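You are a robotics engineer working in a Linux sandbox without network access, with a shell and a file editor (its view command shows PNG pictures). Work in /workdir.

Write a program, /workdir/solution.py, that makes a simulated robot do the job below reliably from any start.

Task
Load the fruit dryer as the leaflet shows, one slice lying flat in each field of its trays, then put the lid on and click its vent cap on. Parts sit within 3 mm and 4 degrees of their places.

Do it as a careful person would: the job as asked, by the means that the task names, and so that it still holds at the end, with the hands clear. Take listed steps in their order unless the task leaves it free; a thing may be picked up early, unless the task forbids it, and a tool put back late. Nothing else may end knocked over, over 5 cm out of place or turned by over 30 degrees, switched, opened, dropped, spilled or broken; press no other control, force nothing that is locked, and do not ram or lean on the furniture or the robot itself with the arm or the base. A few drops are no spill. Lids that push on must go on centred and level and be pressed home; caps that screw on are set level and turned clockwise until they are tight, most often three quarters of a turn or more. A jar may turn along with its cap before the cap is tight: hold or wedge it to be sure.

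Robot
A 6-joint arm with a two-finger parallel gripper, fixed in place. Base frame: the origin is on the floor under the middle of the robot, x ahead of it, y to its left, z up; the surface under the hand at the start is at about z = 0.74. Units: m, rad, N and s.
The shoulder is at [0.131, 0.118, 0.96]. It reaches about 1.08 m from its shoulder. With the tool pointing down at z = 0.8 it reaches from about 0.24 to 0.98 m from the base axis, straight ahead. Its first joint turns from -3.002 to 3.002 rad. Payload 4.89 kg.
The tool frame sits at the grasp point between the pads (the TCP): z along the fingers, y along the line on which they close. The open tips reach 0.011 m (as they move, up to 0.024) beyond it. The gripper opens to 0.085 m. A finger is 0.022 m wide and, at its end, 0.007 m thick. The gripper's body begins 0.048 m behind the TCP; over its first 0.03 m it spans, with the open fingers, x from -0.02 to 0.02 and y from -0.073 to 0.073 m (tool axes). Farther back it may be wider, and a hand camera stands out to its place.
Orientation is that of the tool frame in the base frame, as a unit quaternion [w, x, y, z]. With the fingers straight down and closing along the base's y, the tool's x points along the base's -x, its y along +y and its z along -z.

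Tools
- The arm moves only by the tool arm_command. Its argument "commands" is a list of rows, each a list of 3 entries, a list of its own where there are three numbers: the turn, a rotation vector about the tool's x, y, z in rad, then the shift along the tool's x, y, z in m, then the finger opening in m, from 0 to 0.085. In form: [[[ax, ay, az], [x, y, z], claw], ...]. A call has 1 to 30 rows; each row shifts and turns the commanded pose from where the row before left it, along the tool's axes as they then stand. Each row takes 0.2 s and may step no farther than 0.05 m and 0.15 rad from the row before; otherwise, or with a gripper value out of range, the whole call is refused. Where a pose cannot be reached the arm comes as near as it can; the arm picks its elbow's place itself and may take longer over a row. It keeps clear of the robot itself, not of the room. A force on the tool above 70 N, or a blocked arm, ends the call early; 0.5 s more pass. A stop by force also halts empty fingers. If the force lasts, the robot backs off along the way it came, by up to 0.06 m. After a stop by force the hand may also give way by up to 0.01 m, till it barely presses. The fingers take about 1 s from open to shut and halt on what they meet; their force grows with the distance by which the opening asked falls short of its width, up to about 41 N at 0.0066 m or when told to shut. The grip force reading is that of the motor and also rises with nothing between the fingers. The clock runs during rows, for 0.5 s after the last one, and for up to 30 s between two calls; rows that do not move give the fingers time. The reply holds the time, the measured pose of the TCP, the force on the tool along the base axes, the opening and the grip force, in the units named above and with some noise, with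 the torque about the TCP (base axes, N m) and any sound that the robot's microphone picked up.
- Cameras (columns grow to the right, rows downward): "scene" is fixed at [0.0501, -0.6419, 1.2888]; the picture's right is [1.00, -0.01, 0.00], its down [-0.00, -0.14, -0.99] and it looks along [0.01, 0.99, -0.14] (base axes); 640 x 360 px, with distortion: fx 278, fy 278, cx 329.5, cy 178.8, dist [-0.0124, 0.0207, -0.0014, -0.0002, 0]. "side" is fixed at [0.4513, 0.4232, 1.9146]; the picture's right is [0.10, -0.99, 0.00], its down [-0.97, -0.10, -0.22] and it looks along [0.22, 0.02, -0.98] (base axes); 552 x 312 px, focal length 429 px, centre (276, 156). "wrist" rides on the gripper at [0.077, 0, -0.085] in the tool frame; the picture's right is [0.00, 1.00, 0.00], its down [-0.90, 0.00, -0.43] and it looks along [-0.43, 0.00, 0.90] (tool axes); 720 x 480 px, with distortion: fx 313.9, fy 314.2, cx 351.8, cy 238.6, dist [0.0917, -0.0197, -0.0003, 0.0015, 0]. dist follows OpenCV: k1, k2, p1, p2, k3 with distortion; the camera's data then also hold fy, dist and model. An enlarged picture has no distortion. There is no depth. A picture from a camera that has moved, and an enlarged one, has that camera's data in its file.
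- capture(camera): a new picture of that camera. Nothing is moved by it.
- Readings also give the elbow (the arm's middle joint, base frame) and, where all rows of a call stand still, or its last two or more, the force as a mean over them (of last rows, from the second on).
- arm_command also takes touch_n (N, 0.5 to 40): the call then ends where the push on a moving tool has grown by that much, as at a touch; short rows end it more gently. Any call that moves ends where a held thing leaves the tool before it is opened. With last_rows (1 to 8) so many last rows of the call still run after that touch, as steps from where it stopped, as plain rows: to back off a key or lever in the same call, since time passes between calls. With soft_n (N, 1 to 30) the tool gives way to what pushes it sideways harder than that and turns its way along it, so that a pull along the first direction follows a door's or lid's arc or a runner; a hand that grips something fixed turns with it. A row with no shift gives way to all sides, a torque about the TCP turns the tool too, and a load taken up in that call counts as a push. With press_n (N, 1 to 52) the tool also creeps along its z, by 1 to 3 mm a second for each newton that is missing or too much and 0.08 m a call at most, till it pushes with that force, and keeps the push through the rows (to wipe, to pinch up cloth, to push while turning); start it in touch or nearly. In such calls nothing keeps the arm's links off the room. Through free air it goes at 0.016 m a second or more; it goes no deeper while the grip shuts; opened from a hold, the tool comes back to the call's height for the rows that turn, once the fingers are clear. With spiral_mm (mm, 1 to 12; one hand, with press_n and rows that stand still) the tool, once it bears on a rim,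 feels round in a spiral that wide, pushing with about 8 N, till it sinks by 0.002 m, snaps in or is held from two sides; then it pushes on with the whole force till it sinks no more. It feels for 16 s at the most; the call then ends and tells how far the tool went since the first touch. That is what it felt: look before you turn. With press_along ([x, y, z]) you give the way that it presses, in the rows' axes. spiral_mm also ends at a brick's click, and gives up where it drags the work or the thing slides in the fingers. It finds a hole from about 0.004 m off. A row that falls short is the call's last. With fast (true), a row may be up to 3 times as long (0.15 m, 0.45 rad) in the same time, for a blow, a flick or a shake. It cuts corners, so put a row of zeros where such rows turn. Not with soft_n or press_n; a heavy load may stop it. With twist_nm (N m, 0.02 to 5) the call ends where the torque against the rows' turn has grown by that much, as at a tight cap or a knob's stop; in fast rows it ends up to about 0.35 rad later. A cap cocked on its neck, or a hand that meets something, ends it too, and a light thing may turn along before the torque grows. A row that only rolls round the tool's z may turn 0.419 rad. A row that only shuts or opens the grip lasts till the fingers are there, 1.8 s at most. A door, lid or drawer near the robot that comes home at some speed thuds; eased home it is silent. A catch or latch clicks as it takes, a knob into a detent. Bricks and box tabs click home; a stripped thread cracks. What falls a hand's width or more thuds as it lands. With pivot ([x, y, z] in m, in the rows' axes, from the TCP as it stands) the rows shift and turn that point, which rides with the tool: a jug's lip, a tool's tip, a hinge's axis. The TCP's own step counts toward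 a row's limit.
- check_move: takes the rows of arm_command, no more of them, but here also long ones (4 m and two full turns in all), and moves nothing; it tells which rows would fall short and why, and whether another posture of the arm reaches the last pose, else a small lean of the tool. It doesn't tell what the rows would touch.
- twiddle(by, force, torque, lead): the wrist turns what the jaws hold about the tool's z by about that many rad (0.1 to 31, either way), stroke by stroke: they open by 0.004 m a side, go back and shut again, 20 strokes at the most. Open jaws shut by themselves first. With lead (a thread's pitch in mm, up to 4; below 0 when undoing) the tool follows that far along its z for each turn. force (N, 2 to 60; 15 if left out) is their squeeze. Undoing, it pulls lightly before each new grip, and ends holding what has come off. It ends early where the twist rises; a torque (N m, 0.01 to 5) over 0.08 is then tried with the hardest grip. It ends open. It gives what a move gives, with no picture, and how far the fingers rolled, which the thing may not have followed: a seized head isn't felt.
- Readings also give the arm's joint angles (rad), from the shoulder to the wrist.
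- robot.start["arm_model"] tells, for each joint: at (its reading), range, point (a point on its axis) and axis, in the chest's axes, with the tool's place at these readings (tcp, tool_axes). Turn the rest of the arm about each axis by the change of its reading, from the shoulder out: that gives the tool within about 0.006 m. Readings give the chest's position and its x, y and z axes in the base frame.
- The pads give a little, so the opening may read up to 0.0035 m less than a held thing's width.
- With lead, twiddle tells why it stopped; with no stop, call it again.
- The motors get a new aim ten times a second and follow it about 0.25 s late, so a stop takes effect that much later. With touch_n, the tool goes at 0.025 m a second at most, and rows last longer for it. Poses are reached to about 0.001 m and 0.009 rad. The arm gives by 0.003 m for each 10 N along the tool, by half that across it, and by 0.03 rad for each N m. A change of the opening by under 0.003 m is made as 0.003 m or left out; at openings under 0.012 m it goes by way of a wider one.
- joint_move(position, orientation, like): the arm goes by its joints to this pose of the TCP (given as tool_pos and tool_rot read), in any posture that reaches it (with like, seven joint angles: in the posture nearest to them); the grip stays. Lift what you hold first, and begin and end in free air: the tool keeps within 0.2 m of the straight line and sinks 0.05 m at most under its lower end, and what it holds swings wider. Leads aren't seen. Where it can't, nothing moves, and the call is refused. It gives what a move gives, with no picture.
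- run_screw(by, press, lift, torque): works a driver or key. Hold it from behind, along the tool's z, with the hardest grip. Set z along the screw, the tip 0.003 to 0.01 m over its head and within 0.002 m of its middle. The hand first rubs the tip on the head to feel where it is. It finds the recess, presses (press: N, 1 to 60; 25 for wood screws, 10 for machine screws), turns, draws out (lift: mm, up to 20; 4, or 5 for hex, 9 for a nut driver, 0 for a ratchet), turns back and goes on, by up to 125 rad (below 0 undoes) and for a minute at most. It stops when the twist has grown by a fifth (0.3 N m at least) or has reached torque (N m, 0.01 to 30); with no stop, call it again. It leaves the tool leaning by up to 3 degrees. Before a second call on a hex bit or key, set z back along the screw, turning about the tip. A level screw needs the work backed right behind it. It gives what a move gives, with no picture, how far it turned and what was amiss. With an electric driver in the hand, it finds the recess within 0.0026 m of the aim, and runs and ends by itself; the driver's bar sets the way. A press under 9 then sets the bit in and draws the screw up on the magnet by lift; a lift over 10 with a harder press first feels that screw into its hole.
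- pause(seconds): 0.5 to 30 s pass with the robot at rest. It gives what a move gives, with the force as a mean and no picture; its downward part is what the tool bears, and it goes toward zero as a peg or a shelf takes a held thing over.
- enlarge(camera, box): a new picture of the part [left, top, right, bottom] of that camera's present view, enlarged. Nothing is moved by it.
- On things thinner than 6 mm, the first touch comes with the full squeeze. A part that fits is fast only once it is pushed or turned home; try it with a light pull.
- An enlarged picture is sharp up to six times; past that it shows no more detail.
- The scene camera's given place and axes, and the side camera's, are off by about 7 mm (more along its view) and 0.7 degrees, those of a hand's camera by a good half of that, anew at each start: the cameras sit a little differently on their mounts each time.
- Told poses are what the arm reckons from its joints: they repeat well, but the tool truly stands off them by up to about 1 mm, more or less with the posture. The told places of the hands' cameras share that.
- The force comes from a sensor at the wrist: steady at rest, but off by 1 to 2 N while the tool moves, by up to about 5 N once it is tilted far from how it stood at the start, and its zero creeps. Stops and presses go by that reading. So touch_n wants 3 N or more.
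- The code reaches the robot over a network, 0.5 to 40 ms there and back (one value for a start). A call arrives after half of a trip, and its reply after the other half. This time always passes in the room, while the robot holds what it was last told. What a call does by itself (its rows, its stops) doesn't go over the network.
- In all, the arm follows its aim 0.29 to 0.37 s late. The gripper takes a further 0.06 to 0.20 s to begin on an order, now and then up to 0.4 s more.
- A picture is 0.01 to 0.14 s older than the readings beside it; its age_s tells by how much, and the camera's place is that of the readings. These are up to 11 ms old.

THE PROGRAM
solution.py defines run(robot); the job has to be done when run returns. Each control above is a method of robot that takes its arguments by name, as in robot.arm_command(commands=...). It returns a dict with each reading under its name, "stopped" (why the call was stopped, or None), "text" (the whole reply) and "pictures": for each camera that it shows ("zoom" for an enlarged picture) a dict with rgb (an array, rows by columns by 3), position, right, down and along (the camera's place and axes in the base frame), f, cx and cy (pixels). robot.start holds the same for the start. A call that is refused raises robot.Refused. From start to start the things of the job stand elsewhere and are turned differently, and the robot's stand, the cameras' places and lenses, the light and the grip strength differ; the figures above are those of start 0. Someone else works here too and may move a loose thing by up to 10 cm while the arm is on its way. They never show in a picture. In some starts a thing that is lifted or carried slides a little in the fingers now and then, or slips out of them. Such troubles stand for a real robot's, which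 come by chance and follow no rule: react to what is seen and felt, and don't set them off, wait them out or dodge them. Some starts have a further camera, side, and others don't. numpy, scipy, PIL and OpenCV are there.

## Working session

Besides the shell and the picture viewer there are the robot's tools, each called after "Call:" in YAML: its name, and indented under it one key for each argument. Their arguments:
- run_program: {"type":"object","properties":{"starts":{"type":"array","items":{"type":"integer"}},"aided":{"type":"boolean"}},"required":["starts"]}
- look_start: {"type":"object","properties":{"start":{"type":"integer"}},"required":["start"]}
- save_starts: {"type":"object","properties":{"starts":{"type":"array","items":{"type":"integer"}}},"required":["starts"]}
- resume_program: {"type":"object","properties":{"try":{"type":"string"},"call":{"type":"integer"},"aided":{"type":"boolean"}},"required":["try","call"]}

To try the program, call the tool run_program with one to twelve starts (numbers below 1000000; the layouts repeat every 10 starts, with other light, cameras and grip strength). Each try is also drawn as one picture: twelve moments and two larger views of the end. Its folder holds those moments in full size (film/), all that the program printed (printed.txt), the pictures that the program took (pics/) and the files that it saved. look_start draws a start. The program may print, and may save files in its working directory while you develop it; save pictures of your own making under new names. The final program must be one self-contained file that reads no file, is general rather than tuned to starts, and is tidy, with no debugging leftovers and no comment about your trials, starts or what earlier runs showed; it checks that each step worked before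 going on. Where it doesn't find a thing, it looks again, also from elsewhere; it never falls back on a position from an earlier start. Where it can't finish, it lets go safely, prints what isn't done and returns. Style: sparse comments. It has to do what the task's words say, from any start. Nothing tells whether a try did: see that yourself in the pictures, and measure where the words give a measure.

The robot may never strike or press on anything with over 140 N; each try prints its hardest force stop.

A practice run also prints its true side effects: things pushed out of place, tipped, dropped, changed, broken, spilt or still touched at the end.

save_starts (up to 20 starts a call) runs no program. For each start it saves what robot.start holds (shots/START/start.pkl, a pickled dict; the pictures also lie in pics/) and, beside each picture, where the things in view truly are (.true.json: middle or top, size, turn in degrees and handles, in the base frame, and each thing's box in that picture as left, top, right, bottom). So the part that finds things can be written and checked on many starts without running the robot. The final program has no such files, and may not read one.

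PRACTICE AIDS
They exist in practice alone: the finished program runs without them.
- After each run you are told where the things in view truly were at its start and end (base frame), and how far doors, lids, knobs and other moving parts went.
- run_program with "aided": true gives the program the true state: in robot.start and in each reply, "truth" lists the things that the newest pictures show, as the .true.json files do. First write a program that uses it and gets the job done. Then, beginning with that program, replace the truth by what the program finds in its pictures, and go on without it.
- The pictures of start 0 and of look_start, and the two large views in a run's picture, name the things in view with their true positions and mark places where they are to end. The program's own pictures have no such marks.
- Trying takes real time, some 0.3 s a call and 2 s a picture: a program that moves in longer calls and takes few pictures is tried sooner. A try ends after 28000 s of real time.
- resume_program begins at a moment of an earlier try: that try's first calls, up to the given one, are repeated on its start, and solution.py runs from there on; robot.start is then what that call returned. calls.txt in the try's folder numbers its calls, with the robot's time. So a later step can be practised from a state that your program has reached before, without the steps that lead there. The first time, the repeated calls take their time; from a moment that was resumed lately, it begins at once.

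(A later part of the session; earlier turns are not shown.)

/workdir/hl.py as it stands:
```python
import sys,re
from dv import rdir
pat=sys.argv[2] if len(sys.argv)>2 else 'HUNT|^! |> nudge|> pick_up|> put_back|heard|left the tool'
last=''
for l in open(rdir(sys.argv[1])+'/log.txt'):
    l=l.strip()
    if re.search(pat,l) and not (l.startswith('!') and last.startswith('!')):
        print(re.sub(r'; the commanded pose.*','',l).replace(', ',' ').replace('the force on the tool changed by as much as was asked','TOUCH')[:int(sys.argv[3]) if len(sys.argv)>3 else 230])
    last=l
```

```bash
cd /workdir; for s in 6 7 12 9; do echo "== $s"; python hl.py 23/$s 'DROP|HUNT|^! [a-z_]* Mis|> put_back|< resting|snap' 400 | sed -E 's/ marks \[.*\]\] / /; s/ cpu.*//; s/ (0\.[0-9]{2}|1\.[0-9]{2})[0-9]+ +truth/ \1/; s/\[[0-9]+ [0-9]+ [0-9]+ ([0-9]+)\]/\1/; s/Mishap//' | grep -v "check_hold\|put_back" | cut -c1-130; done; grep -B8 "met something above the tray" runs/023_start6/log.txt | head -12 | cut -c1-200
```

```text
== 6
! take ('the fingers met something above the tray')
HUNT tray 19 [0.5367 0.7310 0.7400 y91.0 t0.3] 0.67 (0.0006 (0.5370 0.7310 0.7560) 0)
DROP lid 8 14
HUNT lid 38 [0.6463 0.4717 0.7994 y91.3 t46.4] 0.53 (0.0005 (0.6330 0.4710 0.8120) 46)
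< resting_pose = [0.5791 0.4486 0.7826 y176.9 t179.9]
HUNT lid 42 [0.5789 0.4486 0.7388 y87.1 t0.2] 0.74 (0.0013 (0.5790 0.4480 0.7580) 0)
DROP lid 10 14
HUNT lid 50 [0.6471 0.4549 0.7984 y91.4 t46.5] 0.41 (0.0013 (0.6340 0.4550 0.8120) 47)
HUNT lid 54 [0.6473 0.4552 0.7994 y91.4 t46.6] 0.59 (0.0003 (0.6340 0.4550 0.8120) 47)
< resting_pose = [0.5793 0.4488 0.7829 y176.9 t179.9]
HUNT lid 58 [0.5794 0.4487 0.7389 y87.2 t0.2] 0.74 (0.0014 (0.5790 0.4480 0.7580) 0)
DROP lid 11 14
HUNT lid 66 [0.5788 0.4479 0.7393 y87.3 t0.5] 0.75 (0.0012 (0.5780 0.4480 0.7580) 0)
DROP cap 14 30
HUNT cap 79 [0.5878 0.7011 0.7609 y-146.0 t177.4] 1.66 
< resting_pose = [0.5509 0.7193 0.7647 y141.0 t125.6]
HUNT cap 83 [0.5428 0.7329 0.7491 y-103.8 t24.0] 0.95 
< resting_pose = [0.5416 0.7280 0.7641 y150.4 t157.1]
HUNT cap 87 [0.4958 0.7271 0.7467 y-8.9 t21.7] 1.10 
! pick_up ('the fingers missed the cap')
HUNT cap 91 [0.5046 0.7449 0.7442 y51.5 t20.6] 1.02 
! pick_up ('the fingers missed the cap')
HUNT cap 95 [0.5034 0.7618 0.7481 y-153.2 t29.2] 0.98 
! pick_up ('the fingers missed the cap')
HUNT cap 99 [0.4844 0.7390 0.7488 y163.6 t23.4] 0.96 
< resting_pose = [0.5345 0.7329 0.7643 y135.0 t168.5]
HUNT cap 103 [0.5427 0.7287 0.7492 y144.2 t25.2] 0.93 
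! pick_up ('the fingers missed the cap')
HUNT cap 107 [0.5465 0.7366 0.7460 y-137.8 t18.5] 1.07 
< resting_pose = [0.5392 0.7310 0.7644 y179.9 t168.4]
HUNT cap 111 [0.5269 0.7241 0.7446 y-157.0 t8.4] 1.03 
! pick_up ('the fingers missed the cap')
HUNT cap 115 [0.5283 0.7290 0.7492 y-74.1 t20.0] 0.96 
< resting_pose = [0.5368 0.7307 0.7648 y136.7 t179.9]
HUNT cap 119 [0.5376 0.7343 0.7491 y156.8 t22.8] 0.97 
! pick_up ('the fingers missed the cap')
HUNT cap 123 [0.5402 0.7342 0.7457 y-127.3 t13.5] 1.04 
! pick_up ('the fingers missed the cap')
HUNT cap 127 [0.5384 0.7300 0.7477 y104.6 t14.4] 0.96 
< resting_pose = [0.5367 0.7308 0.7650 y-30.9 t180.0]
HUNT cap 131 [0.5350 0.7305 0.7486 y25.6 t20.7] 0.99 
! pick_up ('the fingers missed the cap')
HUNT cap 135 [0.5381 0.7316 0.7431 y61.0 t19.0] 1.05 
< resting_pose = [0.5397 0.7310 0.7668 y179.7 t168.4]
HUNT cap 139 [0.5338 0.7314 0.7494 y176.1 t19.0] 1.01 
! pick_up ('the fingers missed the cap')
HUNT cap 143 [0.5299 0.7423 0.7457 y-158.7 t31.7] 0.96 
< resting_pose = [0.5294 0.7351 0.7638 y-30.1 t145.6]
HUNT cap 147 [0.5420 0.6963 0.7398 y-90.0 t2.9] 1.63 
DROP cap 18 30
HUNT cap 155 [0.6378 0.6006 0.7394 y-43.5 t4.6] 1.79 
DROP cap 18 21
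HUNT cap 163 [0.7451 0.4932 0.8725 y-104.8 t0.6] 1.50 
< resting_pose = [0.5365 0.7308 0.7648 y105.1 t179.7]
HUNT cap 167 [0.5379 0.7319 0.7396 y147.7 t3.2] 1.66 
== 7
DROP lid 8 18
HUNT lid 32 [0.5789 0.4536 0.7404 y88.7 t0.5] 0.78 (0.0011 (0.5800 0.4540 0.7580) 0)
DROP lid 7 14
HUNT lid 40 [0.6000 0.4625 0.7627 y90.5 t16.2] 0.73 (0.0012 (0.5960 0.4630 0.7800) 16)
< resting_pose = [0.5786 0.4538 0.7835 y-1.4 t179.9]
HUNT lid 44 [0.5788 0.4533 0.7405 y88.8 t0.7] 0.79 (0.0012 (0.5800 0.4540 0.7580) 0)
DROP cap 16 30
HUNT cap 57 [0.6982 0.6179 0.7398 y-60.2 t3.1] 1.40 
! take ('the fingers met something above the cap')
HUNT cap 63 [0.6979 0.6184 0.7405 y-73.8 t3.1] 1.38 
! take ('the fingers met something above the cap')
HUNT cap 69 [0.6982 0.6177 0.7404 y46.8 t3.4] 1.22 
! take ('the fingers met something above the cap')
HUNT cap 75 [0.6982 0.6181 0.7403 y81.2 t3.5] 1.22 
< resting_pose = [0.5539 0.7185 0.7698 y149.4 t168.6]
HUNT cap 79 [0.5578 0.7165 0.7404 y93.9 t2.8] 1.83 
DROP cap 12 30
HUNT cap 87 [0.6239 0.6336 0.7404 y10.3 t3.2] 1.85 
DROP cap 23 25
HUNT cap 95 [0.7559 0.4739 0.8829 y75.1 t32.2] 1.51 
< resting_pose = [0.5604 0.7114 0.7647 y120.5 t157.1]
HUNT cap 99 [0.5564 0.7182 0.7406 y108.0 t3.3] 1.84 
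#305 t636.6 n19 [0.7651 0.4549 0.9175] F [0.3 -0.3 0.7] w 0.0125 0.1 heard: snap stopped in row 11: TOUCH
== 12
DROP lid 7 18
HUNT lid 32 [0.5797 0.4395 0.7397 y91.1 t0.2] 0.76 (0.0016 (0.5800 0.4410 0.7580) 0)
DROP lid 8 14
HUNT lid 40 [0.6086 0.4654 0.7625 y91.2 t16.2] 0.69 (0.0010 (0.6030 0.4660 0.7800) 16)
HUNT lid 44 [0.6085 0.4652 0.7627 y91.1 t16.2] 0.76 (0.0009 (0.6030 0.4660 0.7800) 16)
< resting_pose = [0.5791 0.4399 0.7826 y1.1 t179.9]
HUNT lid 48 [0.5791 0.4388 0.7393 y91.0 t0.3] 0.76 (0.0014 (0.5790 0.4400 0.7580) 0)
DROP lid 7 14
HUNT lid 56 [0.6014 0.4352 0.7616 y94.5 t16.0] 0.70 (0.0016 (0.5970 0.4360 0.7800) 16)
< resting_pose = [0.5788 0.4392 0.7833 y-179.0 t179.8]
HUNT lid 60 [0.5781 0.4382 0.7393 y91.0 t0.2] 0.76 (0.0010 (0.5780 0.4390 0.7580) 0)
DROP cap 20 30
HUNT cap 73 [0.6604 0.6943 0.7399 y12.4 t1.0] 1.68 
DROP cap 23 28
HUNT cap 81 [0.7271 0.5511 0.8723 y-130.8 t1.3] 1.81 
< resting_pose = [0.5650 0.7068 0.7654 y-45.0 t179.8]
HUNT cap 85 [0.5653 0.7070 0.7395 y-148.3 t2.3] 1.30 
DROP cap 20 30
HUNT cap 93 [0.6551 0.5797 0.7393 y82.5 t2.9] 1.82 
! take ('the fingers met something above the cap')
HUNT cap 99 [0.6551 0.5800 0.7392 y-113.4 t3.1] 1.73 
! take ('the fingers met something above the cap')
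HUNT cap 105 [0.6552 0.5801 0.7392 y-61.0 t3.8] 1.46 
! take ('the fingers met something above the cap')
HUNT cap 111 [0.6549 0.5799 0.7395 y-156.1 t3.2] 1.48 
< resting_pose = [0.5634 0.7098 0.7693 y119.3 t168.4]
HUNT cap 115 [0.5652 0.7069 0.7394 y150.4 t2.1] 1.84 
#340 t721.4 n3 [0.7689 0.4559 0.8962] F [0.0 -0.3 0.8] w 0.0375 44.9 the tool went since the first touch: [-0.001 0.0 -0.001] hear
== 9
DROP lid 6 14
HUNT lid 32 [0.5848 0.4429 0.7389 y84.0 t0.1] 0.76 (0.0014 (0.5850 0.4420 0.7580) 0)
DROP lid 8 14
HUNT lid 40 [0.6020 0.4860 0.7621 y89.5 t16.1] 0.69 (0.0012 (0.5970 0.4850 0.7800) 16)
HUNT lid 44 [0.6021 0.4858 0.7624 y89.5 t16.0] 0.77 (0.0009 (0.5970 0.4850 0.7800) 16)
< resting_pose = [0.5845 0.4432 0.7827 y-6.2 t179.8]
HUNT lid 48 [0.5850 0.4432 0.7396 y83.8 t0.2] 0.77 (0.0013 (0.5850 0.4420 0.7580) 0)
DROP lid 7 14
HUNT lid 56 [0.6008 0.4579 0.7617 y89.6 t15.9] 0.71 (0.0014 (0.5960 0.4570 0.7800) 16)
! pick_up ('the fingers missed the lid')
HUNT lid 60 [0.5531 0.5193 0.7394 y95.2 t0.1] 0.75 (0.0015 (0.5530 0.5180 0.7580) 0)
DROP cap 20 30
HUNT cap 73 [0.6381 0.7139 0.7400 y125.7 t2.3] 1.12 
#220 t445.1 n19 [0.7681 0.457 0.9181] F [-0.3 -0.2 0.9] w 0.0125 0.0 heard: snap stopped in row 13: TOUCH
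  < next_loose = [0.5657 0.7227 0.7398 y90.8 t0.0]
  > take  tray [0.5657 0.7227 0.7398 y90.8 t0.0] ((1.5843 0.0000) (4.7259 0.0000) (1.5843 0.1000))
    #29 t56.7 n13 [0.566, 0.7224, 0.8747] F [0.5, -0.5, 0.1] w 0.0297 0.1
    #30 PIC 15
    fit V15 1134 [0.5657 0.7227 0.7398 y90.8 t0.0] -> [0.5652 0.7225 0.7396 y90.8 t0.0] sup 0.60 sp 0.09
    #31 t58.1 n3 [0.5652, 0.7224, 0.8148] F [0.5, -0.2, 0.5] w 0.029 0.1
      #32 t60.6 n12 [0.5652, 0.7216, 0.7838] F [0.0, -0.3, 0.5] w 0.0297 0.4 stopped in row 10: the force on the tool changed by as much as was asked; the commanded pose now lies on the r
    < lower  [0.5652 0.7225 0.7751 y-89.2 t180.0] 0.0000 = 0.0087
  ! take Mishap('the fingers met something above the tray')
! stack_up Mishap('the fingers met something above the tray')
```

```bash
cd /workdir; wc -l src/*.py; cat src/e_hunt.py
```

```text
  221 src/a_geo.py
  344 src/b_vis.py
  129 src/c_arm.py
   58 src/d_things.py
  175 src/e_hunt.py
  237 src/f_bench.py
  559 src/g_job.py
 1723 total
class Hunt:
    """Seeks the pose of a fallen thing that best explains several views."""

    def __init__(self, views, kind, things, relief):
        self.views, self.kind, self.relief = views, kind, relief
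        self.shape, self.body = KINDS[kind], body_of(kind)
        self.known = [pose for each, pose in things if each == kind]
        self.taken = np.array([carry(pose, self.shape.height / 2 * UP) for pose in self.known] + [-UP])
        edges = self.shape.edges
        if kind == 'tray':
            edges = edges[edges[:, 2] != FLOOR]
        if kind == 'lid':
            # Only its neck tells the lid from the rim of a tray.
            edges = np.vstack([NECK] * 6 + [edges])
        self.edges = edges[::len(edges) // (40 if self.shape.radius else 130)]
        self.random = np.random.default_rng(0)
        if self.shape.radius:
            self.skin = self.skin_of()
            self.evidence = [self.evidence_in(view) for view in views]

    def skin_of(self):
        """Points on the coloured faces, with normals as long as their share of a face's area."""
        radius, height = self.shape.radius, self.shape.height
        face = rings(radius * np.array([0.5, 0.75, 0.92]), [0], 14)
        points = [face, face + height * UP]
        normals = [np.tile(side * UP / len(face), (len(face), 1)) for side in (-1, 1)]
        if self.kind == 'cap':
            points.append(rings([radius], height * np.array([0.1, 0.5, 0.9]), 14))
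            normals.append(points[-1] * (1, 1, 0) * 2 * height / radius ** 2 / len(face))
        return np.vstack(points), np.vstack(normals)

    def evidence_in(self, view):
        """1 for the thing's colour, -1 for another, 0 where its colour is pale or accounted for."""
        unexplained = copy(view)
        unexplained.clear = view.clear.copy()
        for pose in self.known:
            unexplained.hide(carry(pose, self.body))
        rich, pale = (cv2.morphologyEx(view.coloured(self.kind, share).astype(np.uint8), cv2.MORPH_CLOSE, np.ones((5, 5)))
                      for share in (1.0, 0.35))
        return np.float32(rich * unexplained.clear) - (1 - pale) * view.clear

    @staticmethod
    def pick(image, pixels):
        height, width = image.shape[:2]
        x, y = (np.clip(pixels[..., i] + 0.5, 0, size - 1).astype(int) for i, size in enumerate((width, height)))
        return image[y, x]

    def blur(self, reach):
        """Prepares each view's edge directions, as doubled angles, at that scale."""
        self.directions = []
        for view in self.views:
            sigma = max(500 * reach, 0.8)
            lab = cv2.GaussianBlur(view.lab, (0, 0), sigma)
            dx, dy = (cv2.Sobel(lab, cv2.CV_32F, i, 1 - i, scale=sigma / 8) for i in (1, 0))
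            size = (dx * dx + dy * dy).sum(2) + 1.0
            self.directions.append(((dx + 1j * dy) ** 2).sum(2) * view.clear / size)

    def marks(self, poses, index):
        """How well the edges, and the colours, of the thing in each pose agree with one view."""
        view, edges = self.views[index], self.edges
        camera = view.pose[:3, 3]
        eye = np.einsum('ni,nij->nj', camera - poses[:, :3, 3], poses[:, :3, :3])
        way = eye / np.linalg.norm(eye, axis=1, keepdims=True)
        slant = (eye @ edges[:, 3:6].T - (edges[:, :3] * edges[:, 3:6]).sum(1)) / np.maximum(eye[:, 2:], 1e-3)
        points = carry_all(poses, edges[:, :3])
        pixels = view.project(points)
        along = view.project(carry_all(poses, edges[:, :3] + 1e-3 * np.cross(UP, edges[:, 3:6]))) - pixels
        turned = np.exp(-2j * np.arctan2(along[..., 1], along[..., 0]))
        due = (slant >= edges[:, 9]) & (slant < edges[:, 10])
        strength = -(self.pick(self.directions[index], pixels) * turned).real * ~self.relief.hides(points, camera)
        edge_mark = np.maximum(way[:, 2], 0) * (strength * due).sum(1) / (due.sum(1) + 1)
        if not self.shape.radius:
            return edge_mark, 0 * edge_mark
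        points = carry_all(poses, self.skin[0])
        area = np.maximum(way @ self.skin[1].T, 0) * ~self.relief.hides(points, camera)
        halo = view.project(carry_all(poses, rings([1.35 * self.shape.radius], [self.shape.height / 2], 14)))
        spill = np.abs(way[:, 2]) * np.maximum(self.pick(self.evidence[index], halo), 0).mean(1)
        return edge_mark, (area * self.pick(self.evidence[index], view.project(points))).sum(1) - spill

    def score(self, poses):
        scores = []
        for some in np.array_split(poses, len(poses) // 2000 + 1):
            marks = np.mean([self.marks(some, index) for index in range(len(self.views))], axis=0)
            sunk = np.clip(self.relief.depth(carry_all(some, self.body)) - 0.006, 0, 0.01).mean(1)
            middles = carry_all(some, self.shape.height / 2 * UP[None])
            taken = np.linalg.norm(middles - self.taken, axis=2).min(1) < 0.008
            scores.append(marks.sum(0) - 100 * sunk - taken)
        return np.concatenate(scores)

    def scatter(self, poses, shift, angle):
        poses = poses.copy()
        turns = Rotation.from_rotvec(self.random.normal(size=(len(poses), 3)) * angle).as_matrix()
        poses[:, :3, :3] = turns @ poses[:, :3, :3]
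        poses[:, :3, 3] += self.random.normal(size=(len(poses), 3)) * shift
        return poses

    def let_down(self, poses):
        poses[:, 2, 3] += self.relief.depth(carry_all(poses, self.body)).max(1)
        return poses

    def settled(self, poses):
        """The poses, tipped until they lie as low as they can."""
        for angle in np.geomspace(0.4, 0.04, 24):
            trials = self.let_down(self.scatter(poses, 0, angle * (1 - UP)))
            poses = np.where(trials[:, 2:3, 3:] < poses[:, 2:3, 3:], trials, poses)
        return poses

    def guesses(self, near):
        if not self.shape.radius:
            poses = np.tile(level(near[:3, 3], yaw_of(near)), (30000, 1, 1))
            return np.vstack([self.let_down(self.scatter(poses, 0.05, 0.25)),
                              self.settled(self.let_down(self.scatter(poses[:15000], 0.09, 0.25)))])
        points = near[:3, 3] + self.random.uniform(-0.6, 0.6, (300000, 3))
        points[:, 2] += self.relief.depth(points) + self.random.uniform(0.005, 0.04, len(points))
        spots = [cv2.blur(each, (9, 9)).clip(-0.3, 1) - cv2.blur(each, (121, 121)).clip(0, 1) for each in self.evidence]
        votes = sum(self.pick(spot, view.project(points)) for view, spot in zip(self.views, spots))
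        votes -= 2 * np.linalg.norm(points - near[:3, 3], axis=1) + 9 * (np.abs(np.hypot(*points.T[:2]) - 0.75) > 0.35)
        poses = np.tile(np.eye(4), (12000, 1, 1))
        poses[:, :3, :3] = Rotation.random(len(poses), random_state=0).as_matrix()
        poses[:, :3, 3] = np.repeat(points[np.argsort(-votes)[:1500]], 8, 0) - self.shape.height / 2 * poses[:, :3, 2]
        return poses

    def run(self, near):
        """The best pose that small random changes lead to, and its score."""
        poses = self.guesses(near)
        for keep, reach in ((120, 0.008), (60, 0.006), (30, 0.004), (16, 0.002), (8, 0.001), (4, 0.0005)):
            self.blur(reach)
            poses = poses[np.argsort(-self.score(poses))[:keep]]
            for _ in range(4):
                count = 1800 // keep
                trials = self.scatter(np.repeat(poses, count, 0), reach / 2, reach / (self.shape.radius or 0.16))
                trials[::count] = poses
                poses = trials[self.score(trials).reshape(keep, count).argmax(1) + count * np.arange(keep)]
        scores = self.score(poses)
        pose = self.polish(poses[scores.argmax()])
        if self.kind == 'cap' and self.hollow_on_top(pose):
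            pose = self.polish(self.flipped(pose))
        return self.facing(pose, UP), scores.max()

    def flipped(self, pose):
        return pose @ frame(self.shape.height * UP, turn((np.pi, 0, 0)))

    def hollow_on_top(self, pose):
        """Whether the cap is dark within its rim at the end that the pose takes for its top."""
        votes = 0
        for view, (side, reading) in product(self.views, ((1, pose), (-1, self.flipped(pose)))):
            face, camera = carry(reading, CAP_HEIGHT * UP[None]), view.pose[:3, 3]
            inner, rim = (view.colour(carry(reading, rings(radii, [CAP_HEIGHT])))
                          for radii in ((0.004, 0.008, 0.012), (0.017,)))
            if teal(rim) > 0.4 and len(inner) > 40 and not self.relief.hides(face, camera).any():
                squareness = (camera - face[0]) @ reading[:3, 2] / np.linalg.norm(camera - face)
                votes += side * max(squareness - 0.1, 0) * (0.65 - np.median(inner[:, 1]) / np.median(rim[:, 1]))
        return votes > 0

    def facing(self, pose, way):
        """A slice's pose, read so that its upper face is the one that looks that way."""
        return self.flipped(pose) if self.kind in SLICES and pose[:3, 2] @ way < 0 else pose

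    def polish(self, pose):
        """Least squares on the edges that the views show close to the pose."""
        for reach in (0.003, 0.003, 0.002, 0.0012):
            sights = []
            for view in self.views:
                camera = view.pose[:3, 3]
                shown = self.facing(pose, camera - pose[:3, 3])
                edges = self.shape.edges[~self.relief.hides(carry(shown, self.shape.edges[:, :3]), camera)]
                sights.append((view, view.trace(edges, shown, reach)[0], np.linalg.inv(pose) @ shown))
            if sum(len(trace.model) for _, trace, _ in sights) < 30:
                break
            change, _ = solve(lambda change: np.concatenate([view.misfit(trace, altered(pose, change) @ side)
                                                             for view, trace, side in sights]),
                              np.zeros(6), LOOSE / 4, np.maximum(reach * np.array([600, 400, 250]), 0.6))
            pose = altered(pose, change)
        return pose
```

```bash
cd /workdir; cat src/g_job.py
```

```text
# ---------------------------------------------------------------- the hand

HELD = {'tray': np.array([0.005, 0.003, 0.004, 0.08, 0.08, 0.05]),
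        'lid': np.array([0.005, 0.003, 0.004, 0.08, 0.08, 0.05]),
        'cap': np.array([0.005, 0.003, 0.004, 0.002, 0.002, 0.05]),
        **dict.fromkeys(SLICES, np.array([0.005, 0.005, 0.0002, 0.08, 0.08, 0.05]))}
MARGIN = 0.0015
LEANS = (-0.95, 0.3)
TURNS = np.array(sorted(np.arange(-12, 12) * np.pi / 12, key=abs))
SIGHT = np.linspace(CAMERA_AT, (0.015, 0, 0), 25)


def upright(pose):
    """The same place and tilt, without any yaw."""
    axis = np.cross(UP, pose[:3, 2])
    return frame(pose[:3, 3], turn(axis * tilt_of(pose) / (np.linalg.norm(axis) + 1e-12)))


def grasp(kind, thing, yaw, lean):
    """The tool's pose that holds a thing, its finger tips just clear of what lies under them."""
    shape, rotation = KINDS[kind], pointing(yaw, lean)
    tips = shape.floor + MARGIN + 0.011 * abs(np.sin(lean))
    back = tip_length(shape.thickness) - (shape.contact - tips) / np.cos(lean)
    return upright(thing) @ frame(shape.contact * UP - back * rotation[:, 2], rotation)


def pinch(kind, thing, yaw, lean, aside, depth):
    """The tool's pose that holds a round thing, the tips that deep past the middle of its rim."""
    shape, rotation = KINDS[kind], pointing(yaw, lean)
    offset = rotation @ (aside, 0, depth - tip_length(shape.thickness))
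    return upright(thing) @ frame(shape.height / 2 * UP + offset, rotation)


class Hand:
    """Takes, carries and sets down one thing at a time, and keeps note of one that went astray."""

    def __init__(self, arm, bench):
        self.arm, self.bench = arm, bench
        self.held = self.hold = self.stray = None
        self.fumbles, self.balked = 0, []

    @property
    def load(self):
        return self.arm.pose @ self.hold

    def holding(self):
        """Whether the thing is between the fingers. A slice is gripped too lightly to feel."""
        if self.held not in SLICES:
            return abs(self.arm.width - KINDS[self.held].thickness) < (0.0015 if self.held == 'tray' else 0.004)
        if clearance(carry(self.arm.pose, SIGHT), self.bench.blocks()) < 0.002:
            return True
        view = self.bench.look()
        face = view.project(carry(self.load, rings((0.012, 0.016), [SLICE_HEIGHT / 2])))
        return view.sample(np.float32(view.coloured(self.held)), face).mean() > 0.3

    def roomiest(self, kind, poses, blocks, enough, needed=-1.0, sight=SIGHT[:0]):
        """The index of the first pose within reach that leaves the hand enough room, else of the roomiest."""
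        shape, options = KINDS[kind], [(needed, 1)]
        hand = np.vstack([hand_points(shape.thickness), hand_points(shape.thickness + 2 * shape.play), sight])
        leaflet = Block(level(self.bench.base[:3, 3], self.bench.facing()) @ level((0.33, 0, 0)), 0.2, 1.0, 0.35)
        for index, pose in enumerate(poses):
            if self.arm.reaches(pose, raised(pose, 0.06)):
                near = [block for block in blocks if apart(block.pose, pose) < 0.3] + [leaflet]
                options.append((min(clearance(carry(pose, hand), near), enough), -index))
                if options[-1][0] == enough:
                    break
        return None if max(options) is options[0] else -max(options)[1]

    def choose_grasp(self, kind, thing, postures):
        poses = [grasp(kind, thing, *posture) for posture in postures]
        index = self.roomiest(kind, poses, self.bench.blocks_above(thing), 0.005, -0.001, SIGHT)
        return None if index is None else postures[index]

    def hover(self, kind, pose):
        shape = KINDS[kind]
        self.arm.opening = shape.thickness + 2 * shape.play
        self.arm.travel(self.arm.drawn_in(raised(pose, 0.05 if shape.radius else 0.1)), self.bench.cruise)

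    def close_on(self, kind, thing):
        arm, thickness = self.arm, KINDS[kind].thickness
        if kind not in SLICES:
            arm.grip(0.0)
        elif not arm.grip_softly(thickness):
            arm.grip_softly(thickness - 0.0012)
        self.held, self.hold = kind, np.linalg.inv(arm.pose) @ thing
        self.hold[1, 3] = 0

    def take(self, kind, thing, postures):
        """Grips a loose thing where a last look shows it. Tells the pose that it has there."""
        arm, bench, shape = self.arm, self.bench, KINDS[kind]
        bench.forget(kind, thing)
        posture = self.choose_grasp(kind, thing, postures)
        self.stray = kind, thing
        self.fumbles += 1
        if posture is None:
            raise Mishap(f'the {kind} is hard to reach')
        yaw, lean = posture
        self.hover(kind, grasp(kind, thing, yaw, lean))
        view = bench.look()
        seen = measure(view, kind, thing, np.array([0.02, 0.02, 0.005, 0.01, 0.01, 0.1]), 0.01)
        if seen is None:
            raise Mishap(f'the {kind} is not where it was')
        if not shape.radius:
            yaw += wrap(yaw_of(seen) - yaw_of(thing))
        thing = level(seen[:3, 3], yaw if shape.radius else yaw_of(seen))
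        pose = grasp(kind, thing, yaw, lean)
        if not shape.radius:
            arm.move(raised(pose, 0.04))
        if arm.lower(pose, 0.011 if kind in SLICES else 0.0) > 0.003:
            raise Mishap(f'the fingers met something above the {kind}')
        if kind in SLICES:
            # The finger tips have felt the height that the slice lies at, which places it along the line of sight.
            ground = carry(arm.pose, hand_points(arm.width))[:, 2].min() if arm.reply['stopped'] else seen[2, 3]
            sight = seen[:3, 3] + SLICE_HEIGHT * UP - view.pose[:3, 3]
            thing = shifted(thing, sight * (ground - seen[2, 3]) / sight[2])
            arm.move(grasp(kind, thing, yaw, lean), step=0.004)
        elif arm.reply['stopped']:
            arm.move(raised(arm.aim, MARGIN))
        self.close_on(kind, thing)
        try:
            self.check_hold()
        except Mishap:
            self.held = None
            raise
        self.fumbles = 0
        if not shape.radius:
            bench.homes[kind].insert(0, thing)
        return thing

    def check_hold(self):
        """Measures how the thing lies in the fingers, and returns the view with it blanked out."""
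        kind, view, expected = self.held, self.bench.look(), self.load
        seen = measure(view, kind, expected, HELD[kind], 0.01, kind in SLICES)
        if seen is None or (apart(seen, expected) > 0.005 if kind in SLICES else not self.holding()):
            raise Mishap(f'the {kind} does not lie in the fingers as it should')
        if KINDS[kind].radius:
            view.hide(carry(seen, body_of(kind)))
        if kind not in SLICES:
            self.hold = np.linalg.inv(view.tool) @ seen
        return view

    def route(self, goal):
        """Poses that lead to above the goal, no higher than the hand and its load have to go."""
        arm, relief = self.arm, self.bench.relief(0.02)
        body = np.vstack([hand_points(arm.width), carry(self.hold, body_of(self.held))])
        line = [arm.aim] + arm.line(arm.aim, goal, 0.015)
        needs = np.array([pose[2, 3] + relief.depth(carry(pose, body)).max() + 0.016 for pose in line])
        heights = np.minimum(np.maximum.accumulate(needs), np.maximum.accumulate(needs[::-1])[::-1])
        heights = heights.max() - (heights.max() - np.maximum(heights[:-1], heights[1:])) // 0.02 * 0.02
        path = []
        for height, legs in groupby(range(len(heights)), heights.__getitem__):
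            legs = list(legs)
            path += [at_height(line[index], height) for index in (legs[0], legs[-1] + 1)]
        return [arm.drawn_in(pose) for pose in path]

    def carry_over(self, goal, check):
        """Brings the tool above the goal; where the load seems to slip, it is checked first."""
        for _ in range(6):
            if self.arm.move(*self.route(goal), step=0.03):
                return
            if not self.arm.felt_slip:
                break
            check()
        raise Mishap(f'the {self.held} could not be carried: {self.arm.reply["stopped"]}')

    def carry_to(self, target):
        self.carry_over(target @ np.linalg.inv(self.hold), self.check_hold)
        return self.check_hold()

    def lower_onto(self, target, beyond):
        """Lowers the held thing until it bears. Tells the height left over."""
        for _ in range(4):
            short = self.arm.lower(target @ np.linalg.inv(self.hold), beyond)
            if not self.arm.felt_slip or short < 0.001:
                break
            self.check_hold()
        return short

    def release(self, gap):
        self.arm.grip(KINDS[self.held].thickness + gap)
        self.held = self.stray = None
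        self.arm.lift(0.035)

    def set_down(self, target):
        soft = self.held in SLICES
        if self.lower_onto(target, 0.001 if soft else 0.004) > 0.003:
            raise Mishap(f'the {self.held} caught on something')
        self.release(0.0047 if soft else 0.014)

    def resting_pose(self):
        """The tool's pose that lays the held thing, as level as may be, on a free place that one came from."""
        kind, bench, body = self.held, self.bench, body_of(self.held)
        homes = bench.homes[kind]
        if kind in SLICES:
            homes = [home for fruit in SLICES for home in bench.homes[fruit] if apart(home, self.load) > 0.06]
            homes.sort(key=lambda home: apart(home, self.load))
        if kind == 'cap':
            homes = sorted(bench.homes['tray'], key=range_of)
        home = max(homes + [level((*self.load[:2, 3], bench.table), yaw_of(self.load))],
                   key=lambda pose: min(clearance(carry(pose, body), bench.blocks_above(pose)), 0.008))
        if not KINDS[kind].radius:
            return alike(home, self.load) @ np.linalg.inv(self.hold)
        lean = np.clip(np.arctan2(-self.hold[0, 2], -self.hold[2, 2]), *LEANS)
        middle = carry(self.hold, KINDS[kind].height / 2 * UP)
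        points = np.vstack([carry(self.hold, body), hand_points(self.arm.width)])
        yaw, poses = yaw_of(self.arm.aim) + np.pi, []
        for turned in TURNS:
            rotation = pointing(yaw + turned, lean)
            pose = frame(home[:3, 3] - rotation @ middle, rotation)
            poses.append(raised(pose, home[2, 3] - carry(pose, points)[:, 2].min()))
        index = self.roomiest(kind, poses, bench.blocks_above(home), 0.005)
        if index is None:
            raise Mishap(f'there is no place for the {kind}')
        return poses[index]

    def put_back(self):
        def check():
            if not self.holding():
                raise Mishap(f'the {kind} slipped out of the fingers')

        kind, pose = self.held, self.resting_pose()
        self.carry_over(pose, check)
        for _ in range(4):
            self.arm.lower(pose, 0.001 if kind in SLICES else 0.01)
            if not self.arm.felt_slip:
                break
        place = self.load
        self.release(0.014)
        self.stray = kind, place

    def let_go(self):
        """Puts back what the hand holds, or else sets it down where it is, and lifts the hand clear."""
        arm, bench = self.arm, self.bench
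        try:
            if self.held and self.holding():
                self.put_back()
        except Mishap:
            if self.holding():
                arm.lower(raised(arm.aim, bench.relief().depth(carry(self.load, body_of(self.held))).max()), 0.005)
        if self.held:
            self.stray, self.held = (self.held, self.load), None
        if arm.opening < 0.06 and arm.aim[2, 3] < bench.cruise:
            arm.grip(max(arm.width + 0.005, 0.013))
        arm.lift(max(bench.cruise - arm.aim[2, 3], 0))
        arm.grip(OPEN)

    def pick_up(self, kind, thing, random):
        """Grips a thing that lies askew or on others, and puts it back where it came from."""
        shape, options, self.fumbles = KINDS[kind], [], 0
        if shape.radius:
            for yaw, lean, aside, depth in product(TURNS, np.arange(-15, 15) * 0.2,
                                                   (0, 0.006, -0.006), (0.007, 0.0045, 0.0025)):
                if kind == 'cap' or abs(lean) < 2:
                    left = abs(lean - np.clip(lean, *LEANS))
                    cost = 3 * left + 0.5 * abs(lean) + 60 * abs(aside) - 60 * depth
                    options.append((cost, pinch(kind, thing, yaw, lean, aside, depth)))
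        else:
            own = yaw_of(np.linalg.inv(upright(thing)) @ thing)
            for yaw, lean in product(np.arange(0, 6, np.pi if kind == 'tray' else np.pi / 2), np.arange(-3, 3) * 0.15):
                options.append((2 * abs(lean), grasp(kind, thing, own + yaw, lean)))
        balked = np.array([pose[:3, 1] for pose in self.balked if apart(pose, thing) < 0.03] + [0 * UP])
        options = [(cost + np.arccos(-pose[2, 2]) + 2 * (np.abs(balked @ pose[:3, 1]) > 0.94).sum()
                    + random.uniform(0, 0.3), pose) for cost, pose in options if pose[2, 2] < -0.5]
        poses = [pose for _, pose in sorted(options, key=lambda option: option[0])]
        table = Block(level((*thing[:2, 3], self.bench.table)), 1.0, 1.0, 0.0)
        index = self.roomiest(kind, poses, self.bench.blocks() + [table], 0.002)
        if index is None:
            raise Mishap(f'the {kind} is out of reach')
        self.balked.append(poses[index])
        self.hover(kind, poses[index])
        self.arm.move(raised(poses[index], 0.04))
        if self.arm.lower(poses[index]) > 0.005:
            raise Mishap(f'the fingers met something above the {kind}')
        self.close_on(kind, thing)
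        if not self.holding():
            self.held = None
            raise Mishap(f'the fingers missed the {kind}')
        self.balked.pop()
        self.put_back()


# ---------------------------------------------------------------- the job

STEPS = ['find the dryer', 'set the first tray', 'fill it', 'set the second tray', 'fill it',
         'put the lid on', 'put the cap on', 'click the cap home']


class Job:
    def __init__(self, robot):
        self.arm = Arm(robot)
        self.bench = Bench(robot, self.arm)
        self.hand = Hand(self.arm, self.bench)
        self.random = np.random.default_rng(0)
        self.done, self.nudges, self.pressed = 0, Counter(), False

    def advance(self):
        """Looks at how things stand, and does what comes next."""
        bench = self.bench
        if not self.done:
            bench.find_base()
            bench.survey()
            self.done = 1
        elif self.hand.stray:
            self.recover(*self.hand.stray)
        else:
            view, parts = bench.view_stack(), len(bench.stack)
            if 'lid' in bench.stack:
                self.close_vent(view)
            elif not parts or self.fill(view, LEAFLET[parts - 1]):
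                self.done = 2 * parts + 1
                self.stack_up('tray' if parts < len(LEAFLET) else 'lid')

    def recover(self, kind, near):
        """Finds a thing that went astray, and brings it to lie flat and free again."""
        bench, hand, shape = self.bench, self.hand, KINDS[kind]
        hand.stray = None
        thing = bench.find_stray(kind, near)
        if not shape.radius and self.seated(kind, thing):
            return self.add_to_stack(kind)
        if bench.on_stack(thing):
            if kind in SLICES and bench.stack[-1:] == ['tray'] and self.slide_home(kind, thing):
                return
            off_neck = change_to(thing, raised(bench.top, GLASS_TOP))[:3]
            if kind == 'cap' and np.linalg.norm(off_neck) < 0.008 and tilt_of(thing) < 0.15:
                return
        elif bench.lies_free(kind, thing) and hand.fumbles < 3:
            return bench.loose[kind].append(level(thing[:3, 3], yaw_of(thing)))
        hand.stray = kind, thing
        hand.pick_up(kind, thing, self.random)

    def next_loose(self, kind):
        thing = self.bench.hint(kind)
        if thing is None:
            aside = 0.08 * heading(self.random.uniform(0, 2 * np.pi))
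            self.hand.stray = kind, shifted(self.bench.top, aside - 0.08 * heading(self.bench.facing()))
            raise Mishap(f'no {kind} is in sight')
        return thing

    def nearest_field(self, piece):
        return min(BACK_ROW + FRONT_ROW, key=lambda place: apart(piece, self.bench.field(place)))

    def slide_home(self, fruit, piece):
        """Slides a slice that fell into the tray toward its field, if that is free. Tells whether it is."""
        bench, place = self.bench, self.nearest_field(piece)
        field = bench.field(place)
        if LEAFLET[len(bench.stack) - 1][place] != fruit or any(apart(field, other) < 0.02 for _, other in bench.laid):
            return False
        if tilt_of(piece) < 0.07 and abs(piece[2, 3] - field[2, 3]) < 0.003:
            bench.laid.append((fruit, level((*piece[:2, 3], field[2, 3]))))
            return True
        if tilt_of(piece) > 0.7 or self.nudges[place] > 2:
            return False
        self.hand.stray = fruit, piece
        self.nudge(fruit, piece, place)
        return True

    def seated(self, kind, pose):
        seat = self.bench.seat(len(self.bench.stack))
        return abs(pose[2, 3] - seat[2, 3]) < 0.002 and tilt_of(pose) < 0.015 and apart(pose, seat) < 0.01

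    def add_to_stack(self, kind):
        self.bench.stack.append(kind)
        self.bench.laid, self.nudges = [], Counter()
        self.done += 1

    def postures(self, kind, thing, leans=(0.0, 0.1, 0.2)):
        """Yaws and leans for a tray or the lid, the same on the table as on the dryer."""
        seat, postures = self.bench.seat(len(self.bench.stack)), []
        for lean, side in product(leans, (0, 1)):
            turned = (np.pi / 2 if kind == 'lid' else np.pi) + side * np.pi
            pose = grasp(kind, seat, yaw_of(seat) + turned, lean)
            if self.arm.reaches(pose, raised(pose, 0.03)):
                postures.append((yaw_of(alike(thing, seat)) + turned, lean))
        return postures

    def draw_near(self, tray):
        """Pulls a tray by its near wall to a free place where the hand reaches its middle."""
        arm, bench = self.arm, self.bench
        seen = measure(bench.look_at(tray[:3, 3], 0.3, bearing_of(tray)), 'tray', tray, LYING, 0.01)
        bench.forget('tray', tray)
        self.hand.stray = 'tray', tray
        if seen is None:
            raise Mishap('the tray is not where it was')
        blocks = bench.blocks_above(seen)
        rim = carry(seen, outline(0, 0, ANY)[::3, :3])
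        shifts = [np.array([x, y, 0]) for x, y in product(np.arange(-0.3, 0.1, 0.01), repeat=2)]
        for shift in sorted(shifts, key=np.linalg.norm):
            goal = shifted(seen, shift)
            poses = [raised(grasp('tray', goal, *posture), 0.13) for posture in self.postures('tray', goal, [0])]
            if any(map(arm.reaches, poses)) and all(clearance(rim + share * shift, blocks) > 0.008 * share
                                                    for share in np.linspace(1, 0.1, 10)):
                break
        else:
            raise Mishap('there is no room to draw the tray near')
        wall = HALF_WIDTH - WALL_WIDTH / 2
        poses = [grasp('tray', seen @ level((x, y, 0.002)), yaw_of(seen) + side, lean) for lean, x, y, side in
                 product((0, 0.15, -0.15, 0.3, -0.3), (0.06, -0.06, 0.085, -0.085), (wall, -wall), (0, np.pi))]
        poses = [pose for pose in poses if arm.reaches(shifted(pose, shift))]
        index = self.hand.roomiest('tray', poses, blocks, 0.005)
        if index is None:
            raise Mishap('the tray is out of reach')
        arm.opening = 0.025
        arm.travel(raised(poses[index], 0.05), bench.cruise)
        if arm.lower(poses[index]) > 0.004:
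            raise Mishap('the fingers met something above the tray')
        arm.grip(0.0)
        if abs(arm.width - WALL_WIDTH) > 0.003:
            raise Mishap('the fingers missed the tray')
        arm.move(shifted(poses[index], shift), step=0.015)
        arm.grip(0.025)
        self.hand.stray = None
        bench.loose['tray'].append(goal)
        return goal

    def stack_up(self, kind):
        """Sets a tray or the lid on the dryer."""
        bench, hand = self.bench, self.hand
        thing = self.next_loose(kind)
        poses = [raised(grasp(kind, thing, *posture), 0.06) for posture in self.postures(kind, thing)]
        if kind == 'tray' and not any(map(self.arm.reaches, poses)):
            thing = self.draw_near(thing)
        thing = hand.take(kind, thing, self.postures(kind, thing))
        seat = alike(bench.seat(len(bench.stack)), thing)
        hand.carry_to(seat)
        hand.set_down(seat)
        hand.stray = kind, seat
        seen = measure(bench.look_at(raised(seat, TRAY_PITCH)[:3, 3], 0.24, bench.facing()), kind, seat, LOOSE)
        if seen is None or not self.seated(kind, seen):
            raise Mishap(f'the {kind} is not seated')
        hand.stray = None
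        self.add_to_stack(kind)

    def field_posture(self, fruit, field):
        """The diagonal of a field along which the fingers fit, and the lean that reaches it."""
        yaw = bearing_of(field) + wrap(yaw_of(field) + np.pi / 4 - bearing_of(field), np.pi / 2)
        for lean in np.arange(0, 0.5, 0.04):
            if self.arm.reaches(raised(grasp(fruit, field, yaw, lean), 0.05)):
                return yaw, lean
        raise Mishap('a field of the tray is out of reach')

    def lay(self, fruit, place):
        """Lays a slice in a field of the topmost tray."""
        bench, hand = self.bench, self.hand
        yaw, lean = self.field_posture(fruit, bench.field(place))
        turns = sorted(np.arange(-7, 8) * 0.25, key=abs)
        hand.take(fruit, self.next_loose(fruit), [(yaw + bench.askew + each, lean) for each in turns])
        bench.follow_stack(hand.carry_to(level(bench.field(place)[:3, 3], yaw)))
        field = bench.field(place)
        hand.set_down(level(field[:3, 3], yaw + wrap(yaw_of(field) + np.pi / 4 - yaw, np.pi / 2)))
        self.nudges[place] = 0

    def nudge(self, fruit, piece, place):
        """Slides a slice to the middle of its field with the finger tips on its top."""
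        arm, field = self.arm, self.bench.field(place)
        self.nudges[place] += 1
        rotation = pointing(*self.field_posture(fruit, field))
        top = carry(piece, SLICE_HEIGHT * UP)
        tips = top + (0.011 * abs(rotation[2, 0]) + 0.02 * np.sin(tilt_of(piece))) * UP
        pose = frame(tips - tip_length(0.028) * rotation[:, 2], rotation)
        shift = (field[:3, 3] - top) * (1, 1, 0)
        arm.opening = 0.028
        arm.travel(raised(pose, 0.03), self.bench.cruise)
        if abs(arm.lower(pose, 0.006)) < 0.005:
            if tilt_of(piece) < 0.04 and piece[2, 3] < field[2, 3] + 0.002:
                arm.move(raised(arm.aim, -0.0006), shifted(raised(arm.aim, -0.0006), shift), step=0.001, touch_n=7)
            else:
                arm.move(shifted(arm.aim, shift), step=0.001, press_n=3.0)
        arm.lift(0.04)

    def fill(self, view, wanted):
        """Does the next thing that the topmost tray needs. Tells whether it needed nothing."""
        bench, vacant = self.bench, dict(wanted)
        bench.note_laid(view)
        for fruit, piece in bench.laid:
            place = self.nearest_field(piece)
            belongs = vacant.pop(place, None) == fruit
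            if belongs and apart(piece, bench.field(place)) < 0.0018 + 0.0002 * min(self.nudges[place], 3):
                continue
            bench.laid = [entry for entry in bench.laid if entry[1] is not piece]
            if belongs and self.nudges[place] < 6:
                self.nudge(fruit, piece, place)
            else:
                self.hand.stray = fruit, piece
                self.hand.pick_up(fruit, piece, self.random)
            return False
        for place, fruit in product(vacant, set(wanted.values())):
            floor = view.project(carry(bench.field(place), rings((0.012, 0.02, 0.027), [SLICE_HEIGHT])))
            if view.sample(np.float32(view.coloured(fruit)), floor).mean() > 0.3:
                self.hand.stray = fruit, bench.field(place)
                raise Mishap(f'a slice of {fruit} does not lie flat')
        if vacant:
            place = max(vacant, key=lambda place: apart(bench.field(place), self.next_loose(vacant[place])))
            self.lay(vacant[place], place)
        return not vacant

    def close_vent(self, view):
        bench = self.bench
        cap = measure(view, 'cap', raised(bench.top, GLASS_TOP + 0.002), HELD['cap'])
        if cap is None or apart(cap, bench.top) > 0.003:
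            self.done, self.pressed = STEPS.index('put the cap on'), False
            self.put_cap()
        elif not self.pressed:
            self.done = STEPS.index('click the cap home')
            self.press_cap()
        else:
            self.done = len(STEPS)

    def put_cap(self):
        arm, bench, hand = self.arm, self.bench, self.hand
        cap = self.next_loose('cap')
        # Far out, the hand leans with its camera on top, clear of the table.
        postures = [(bearing_of(cap) + aside + np.pi * (lean > 0.3), -lean if lean > 0.3 else lean)
                    for lean in np.arange(0, 1.15, 0.05) for aside in TURNS]
        cap = hand.take('cap', cap, postures)
        yaw = yaw_of(cap) + bearing_of(bench.top) - bearing_of(cap)
        necks = [level(raised(bench.top, GLASS_TOP)[:3, 3], yaw + turned) for turned in TURNS]
        neck = max(necks, key=lambda neck: arm.reaches(raised(neck @ np.linalg.inv(hand.hold), 0.05)))
        hand.carry_to(neck)
        arm.heard_snap = False
        if hand.lower_onto(neck, 0.003) > 0.008 and hand.holding():
            arm.feel_in(8)
        self.pressed = arm.heard_snap
        if not self.pressed and not (hand.holding() and hand.load[2, 3] < neck[2, 3] + 0.008):
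            raise Mishap('the cap did not go onto the neck')
        hand.release(0.016)

    def press_cap(self):
        arm, bench = self.arm, self.bench
        height = GLASS_TOP + CAP_HEIGHT + 0.002 + tip_length(0.012)
        pose = frame(bench.top[:3, 3] + height * UP, pointing(bench.facing()))
        arm.opening = 0.012
        arm.travel(raised(pose, 0.03), bench.cruise)
        if arm.lower(pose, 0.004) < 0.008:
            for force in (12, 30):
                if not arm.heard_snap:
                    arm.move(raised(arm.aim, -0.015), step=0.0008, touch_n=force)
        self.pressed = arm.heard_snap or arm.pose[2, 3] < pose[2, 3] + 0.002
        arm.lift(0.04)
        if not self.pressed:
            self.hand.stray = 'cap', raised(bench.top, GLASS_TOP)
            raise Mishap('the cap does not go home')


def run(robot):
    job, best, idle = Job(robot), (0, 0), 0
    while job.done < len(STEPS) and idle < 25:
        try:
            job.advance()
        except (Mishap, robot.Refused) as mishap:
            print(f'Looking again: {mishap}')
            job.hand.let_go()
            job.bench.askew = job.random.uniform(-0.25, 0.25)
        progress = job.done, len(job.bench.laid)
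        best, idle = max(best, progress), 0 if progress > best else idle + 1
    if job.done < len(STEPS):
        job.hand.let_go()
        print('Not done: ' + ', '.join(STEPS[job.done:]))
    else:
        print('The dryer is loaded and closed.')
```

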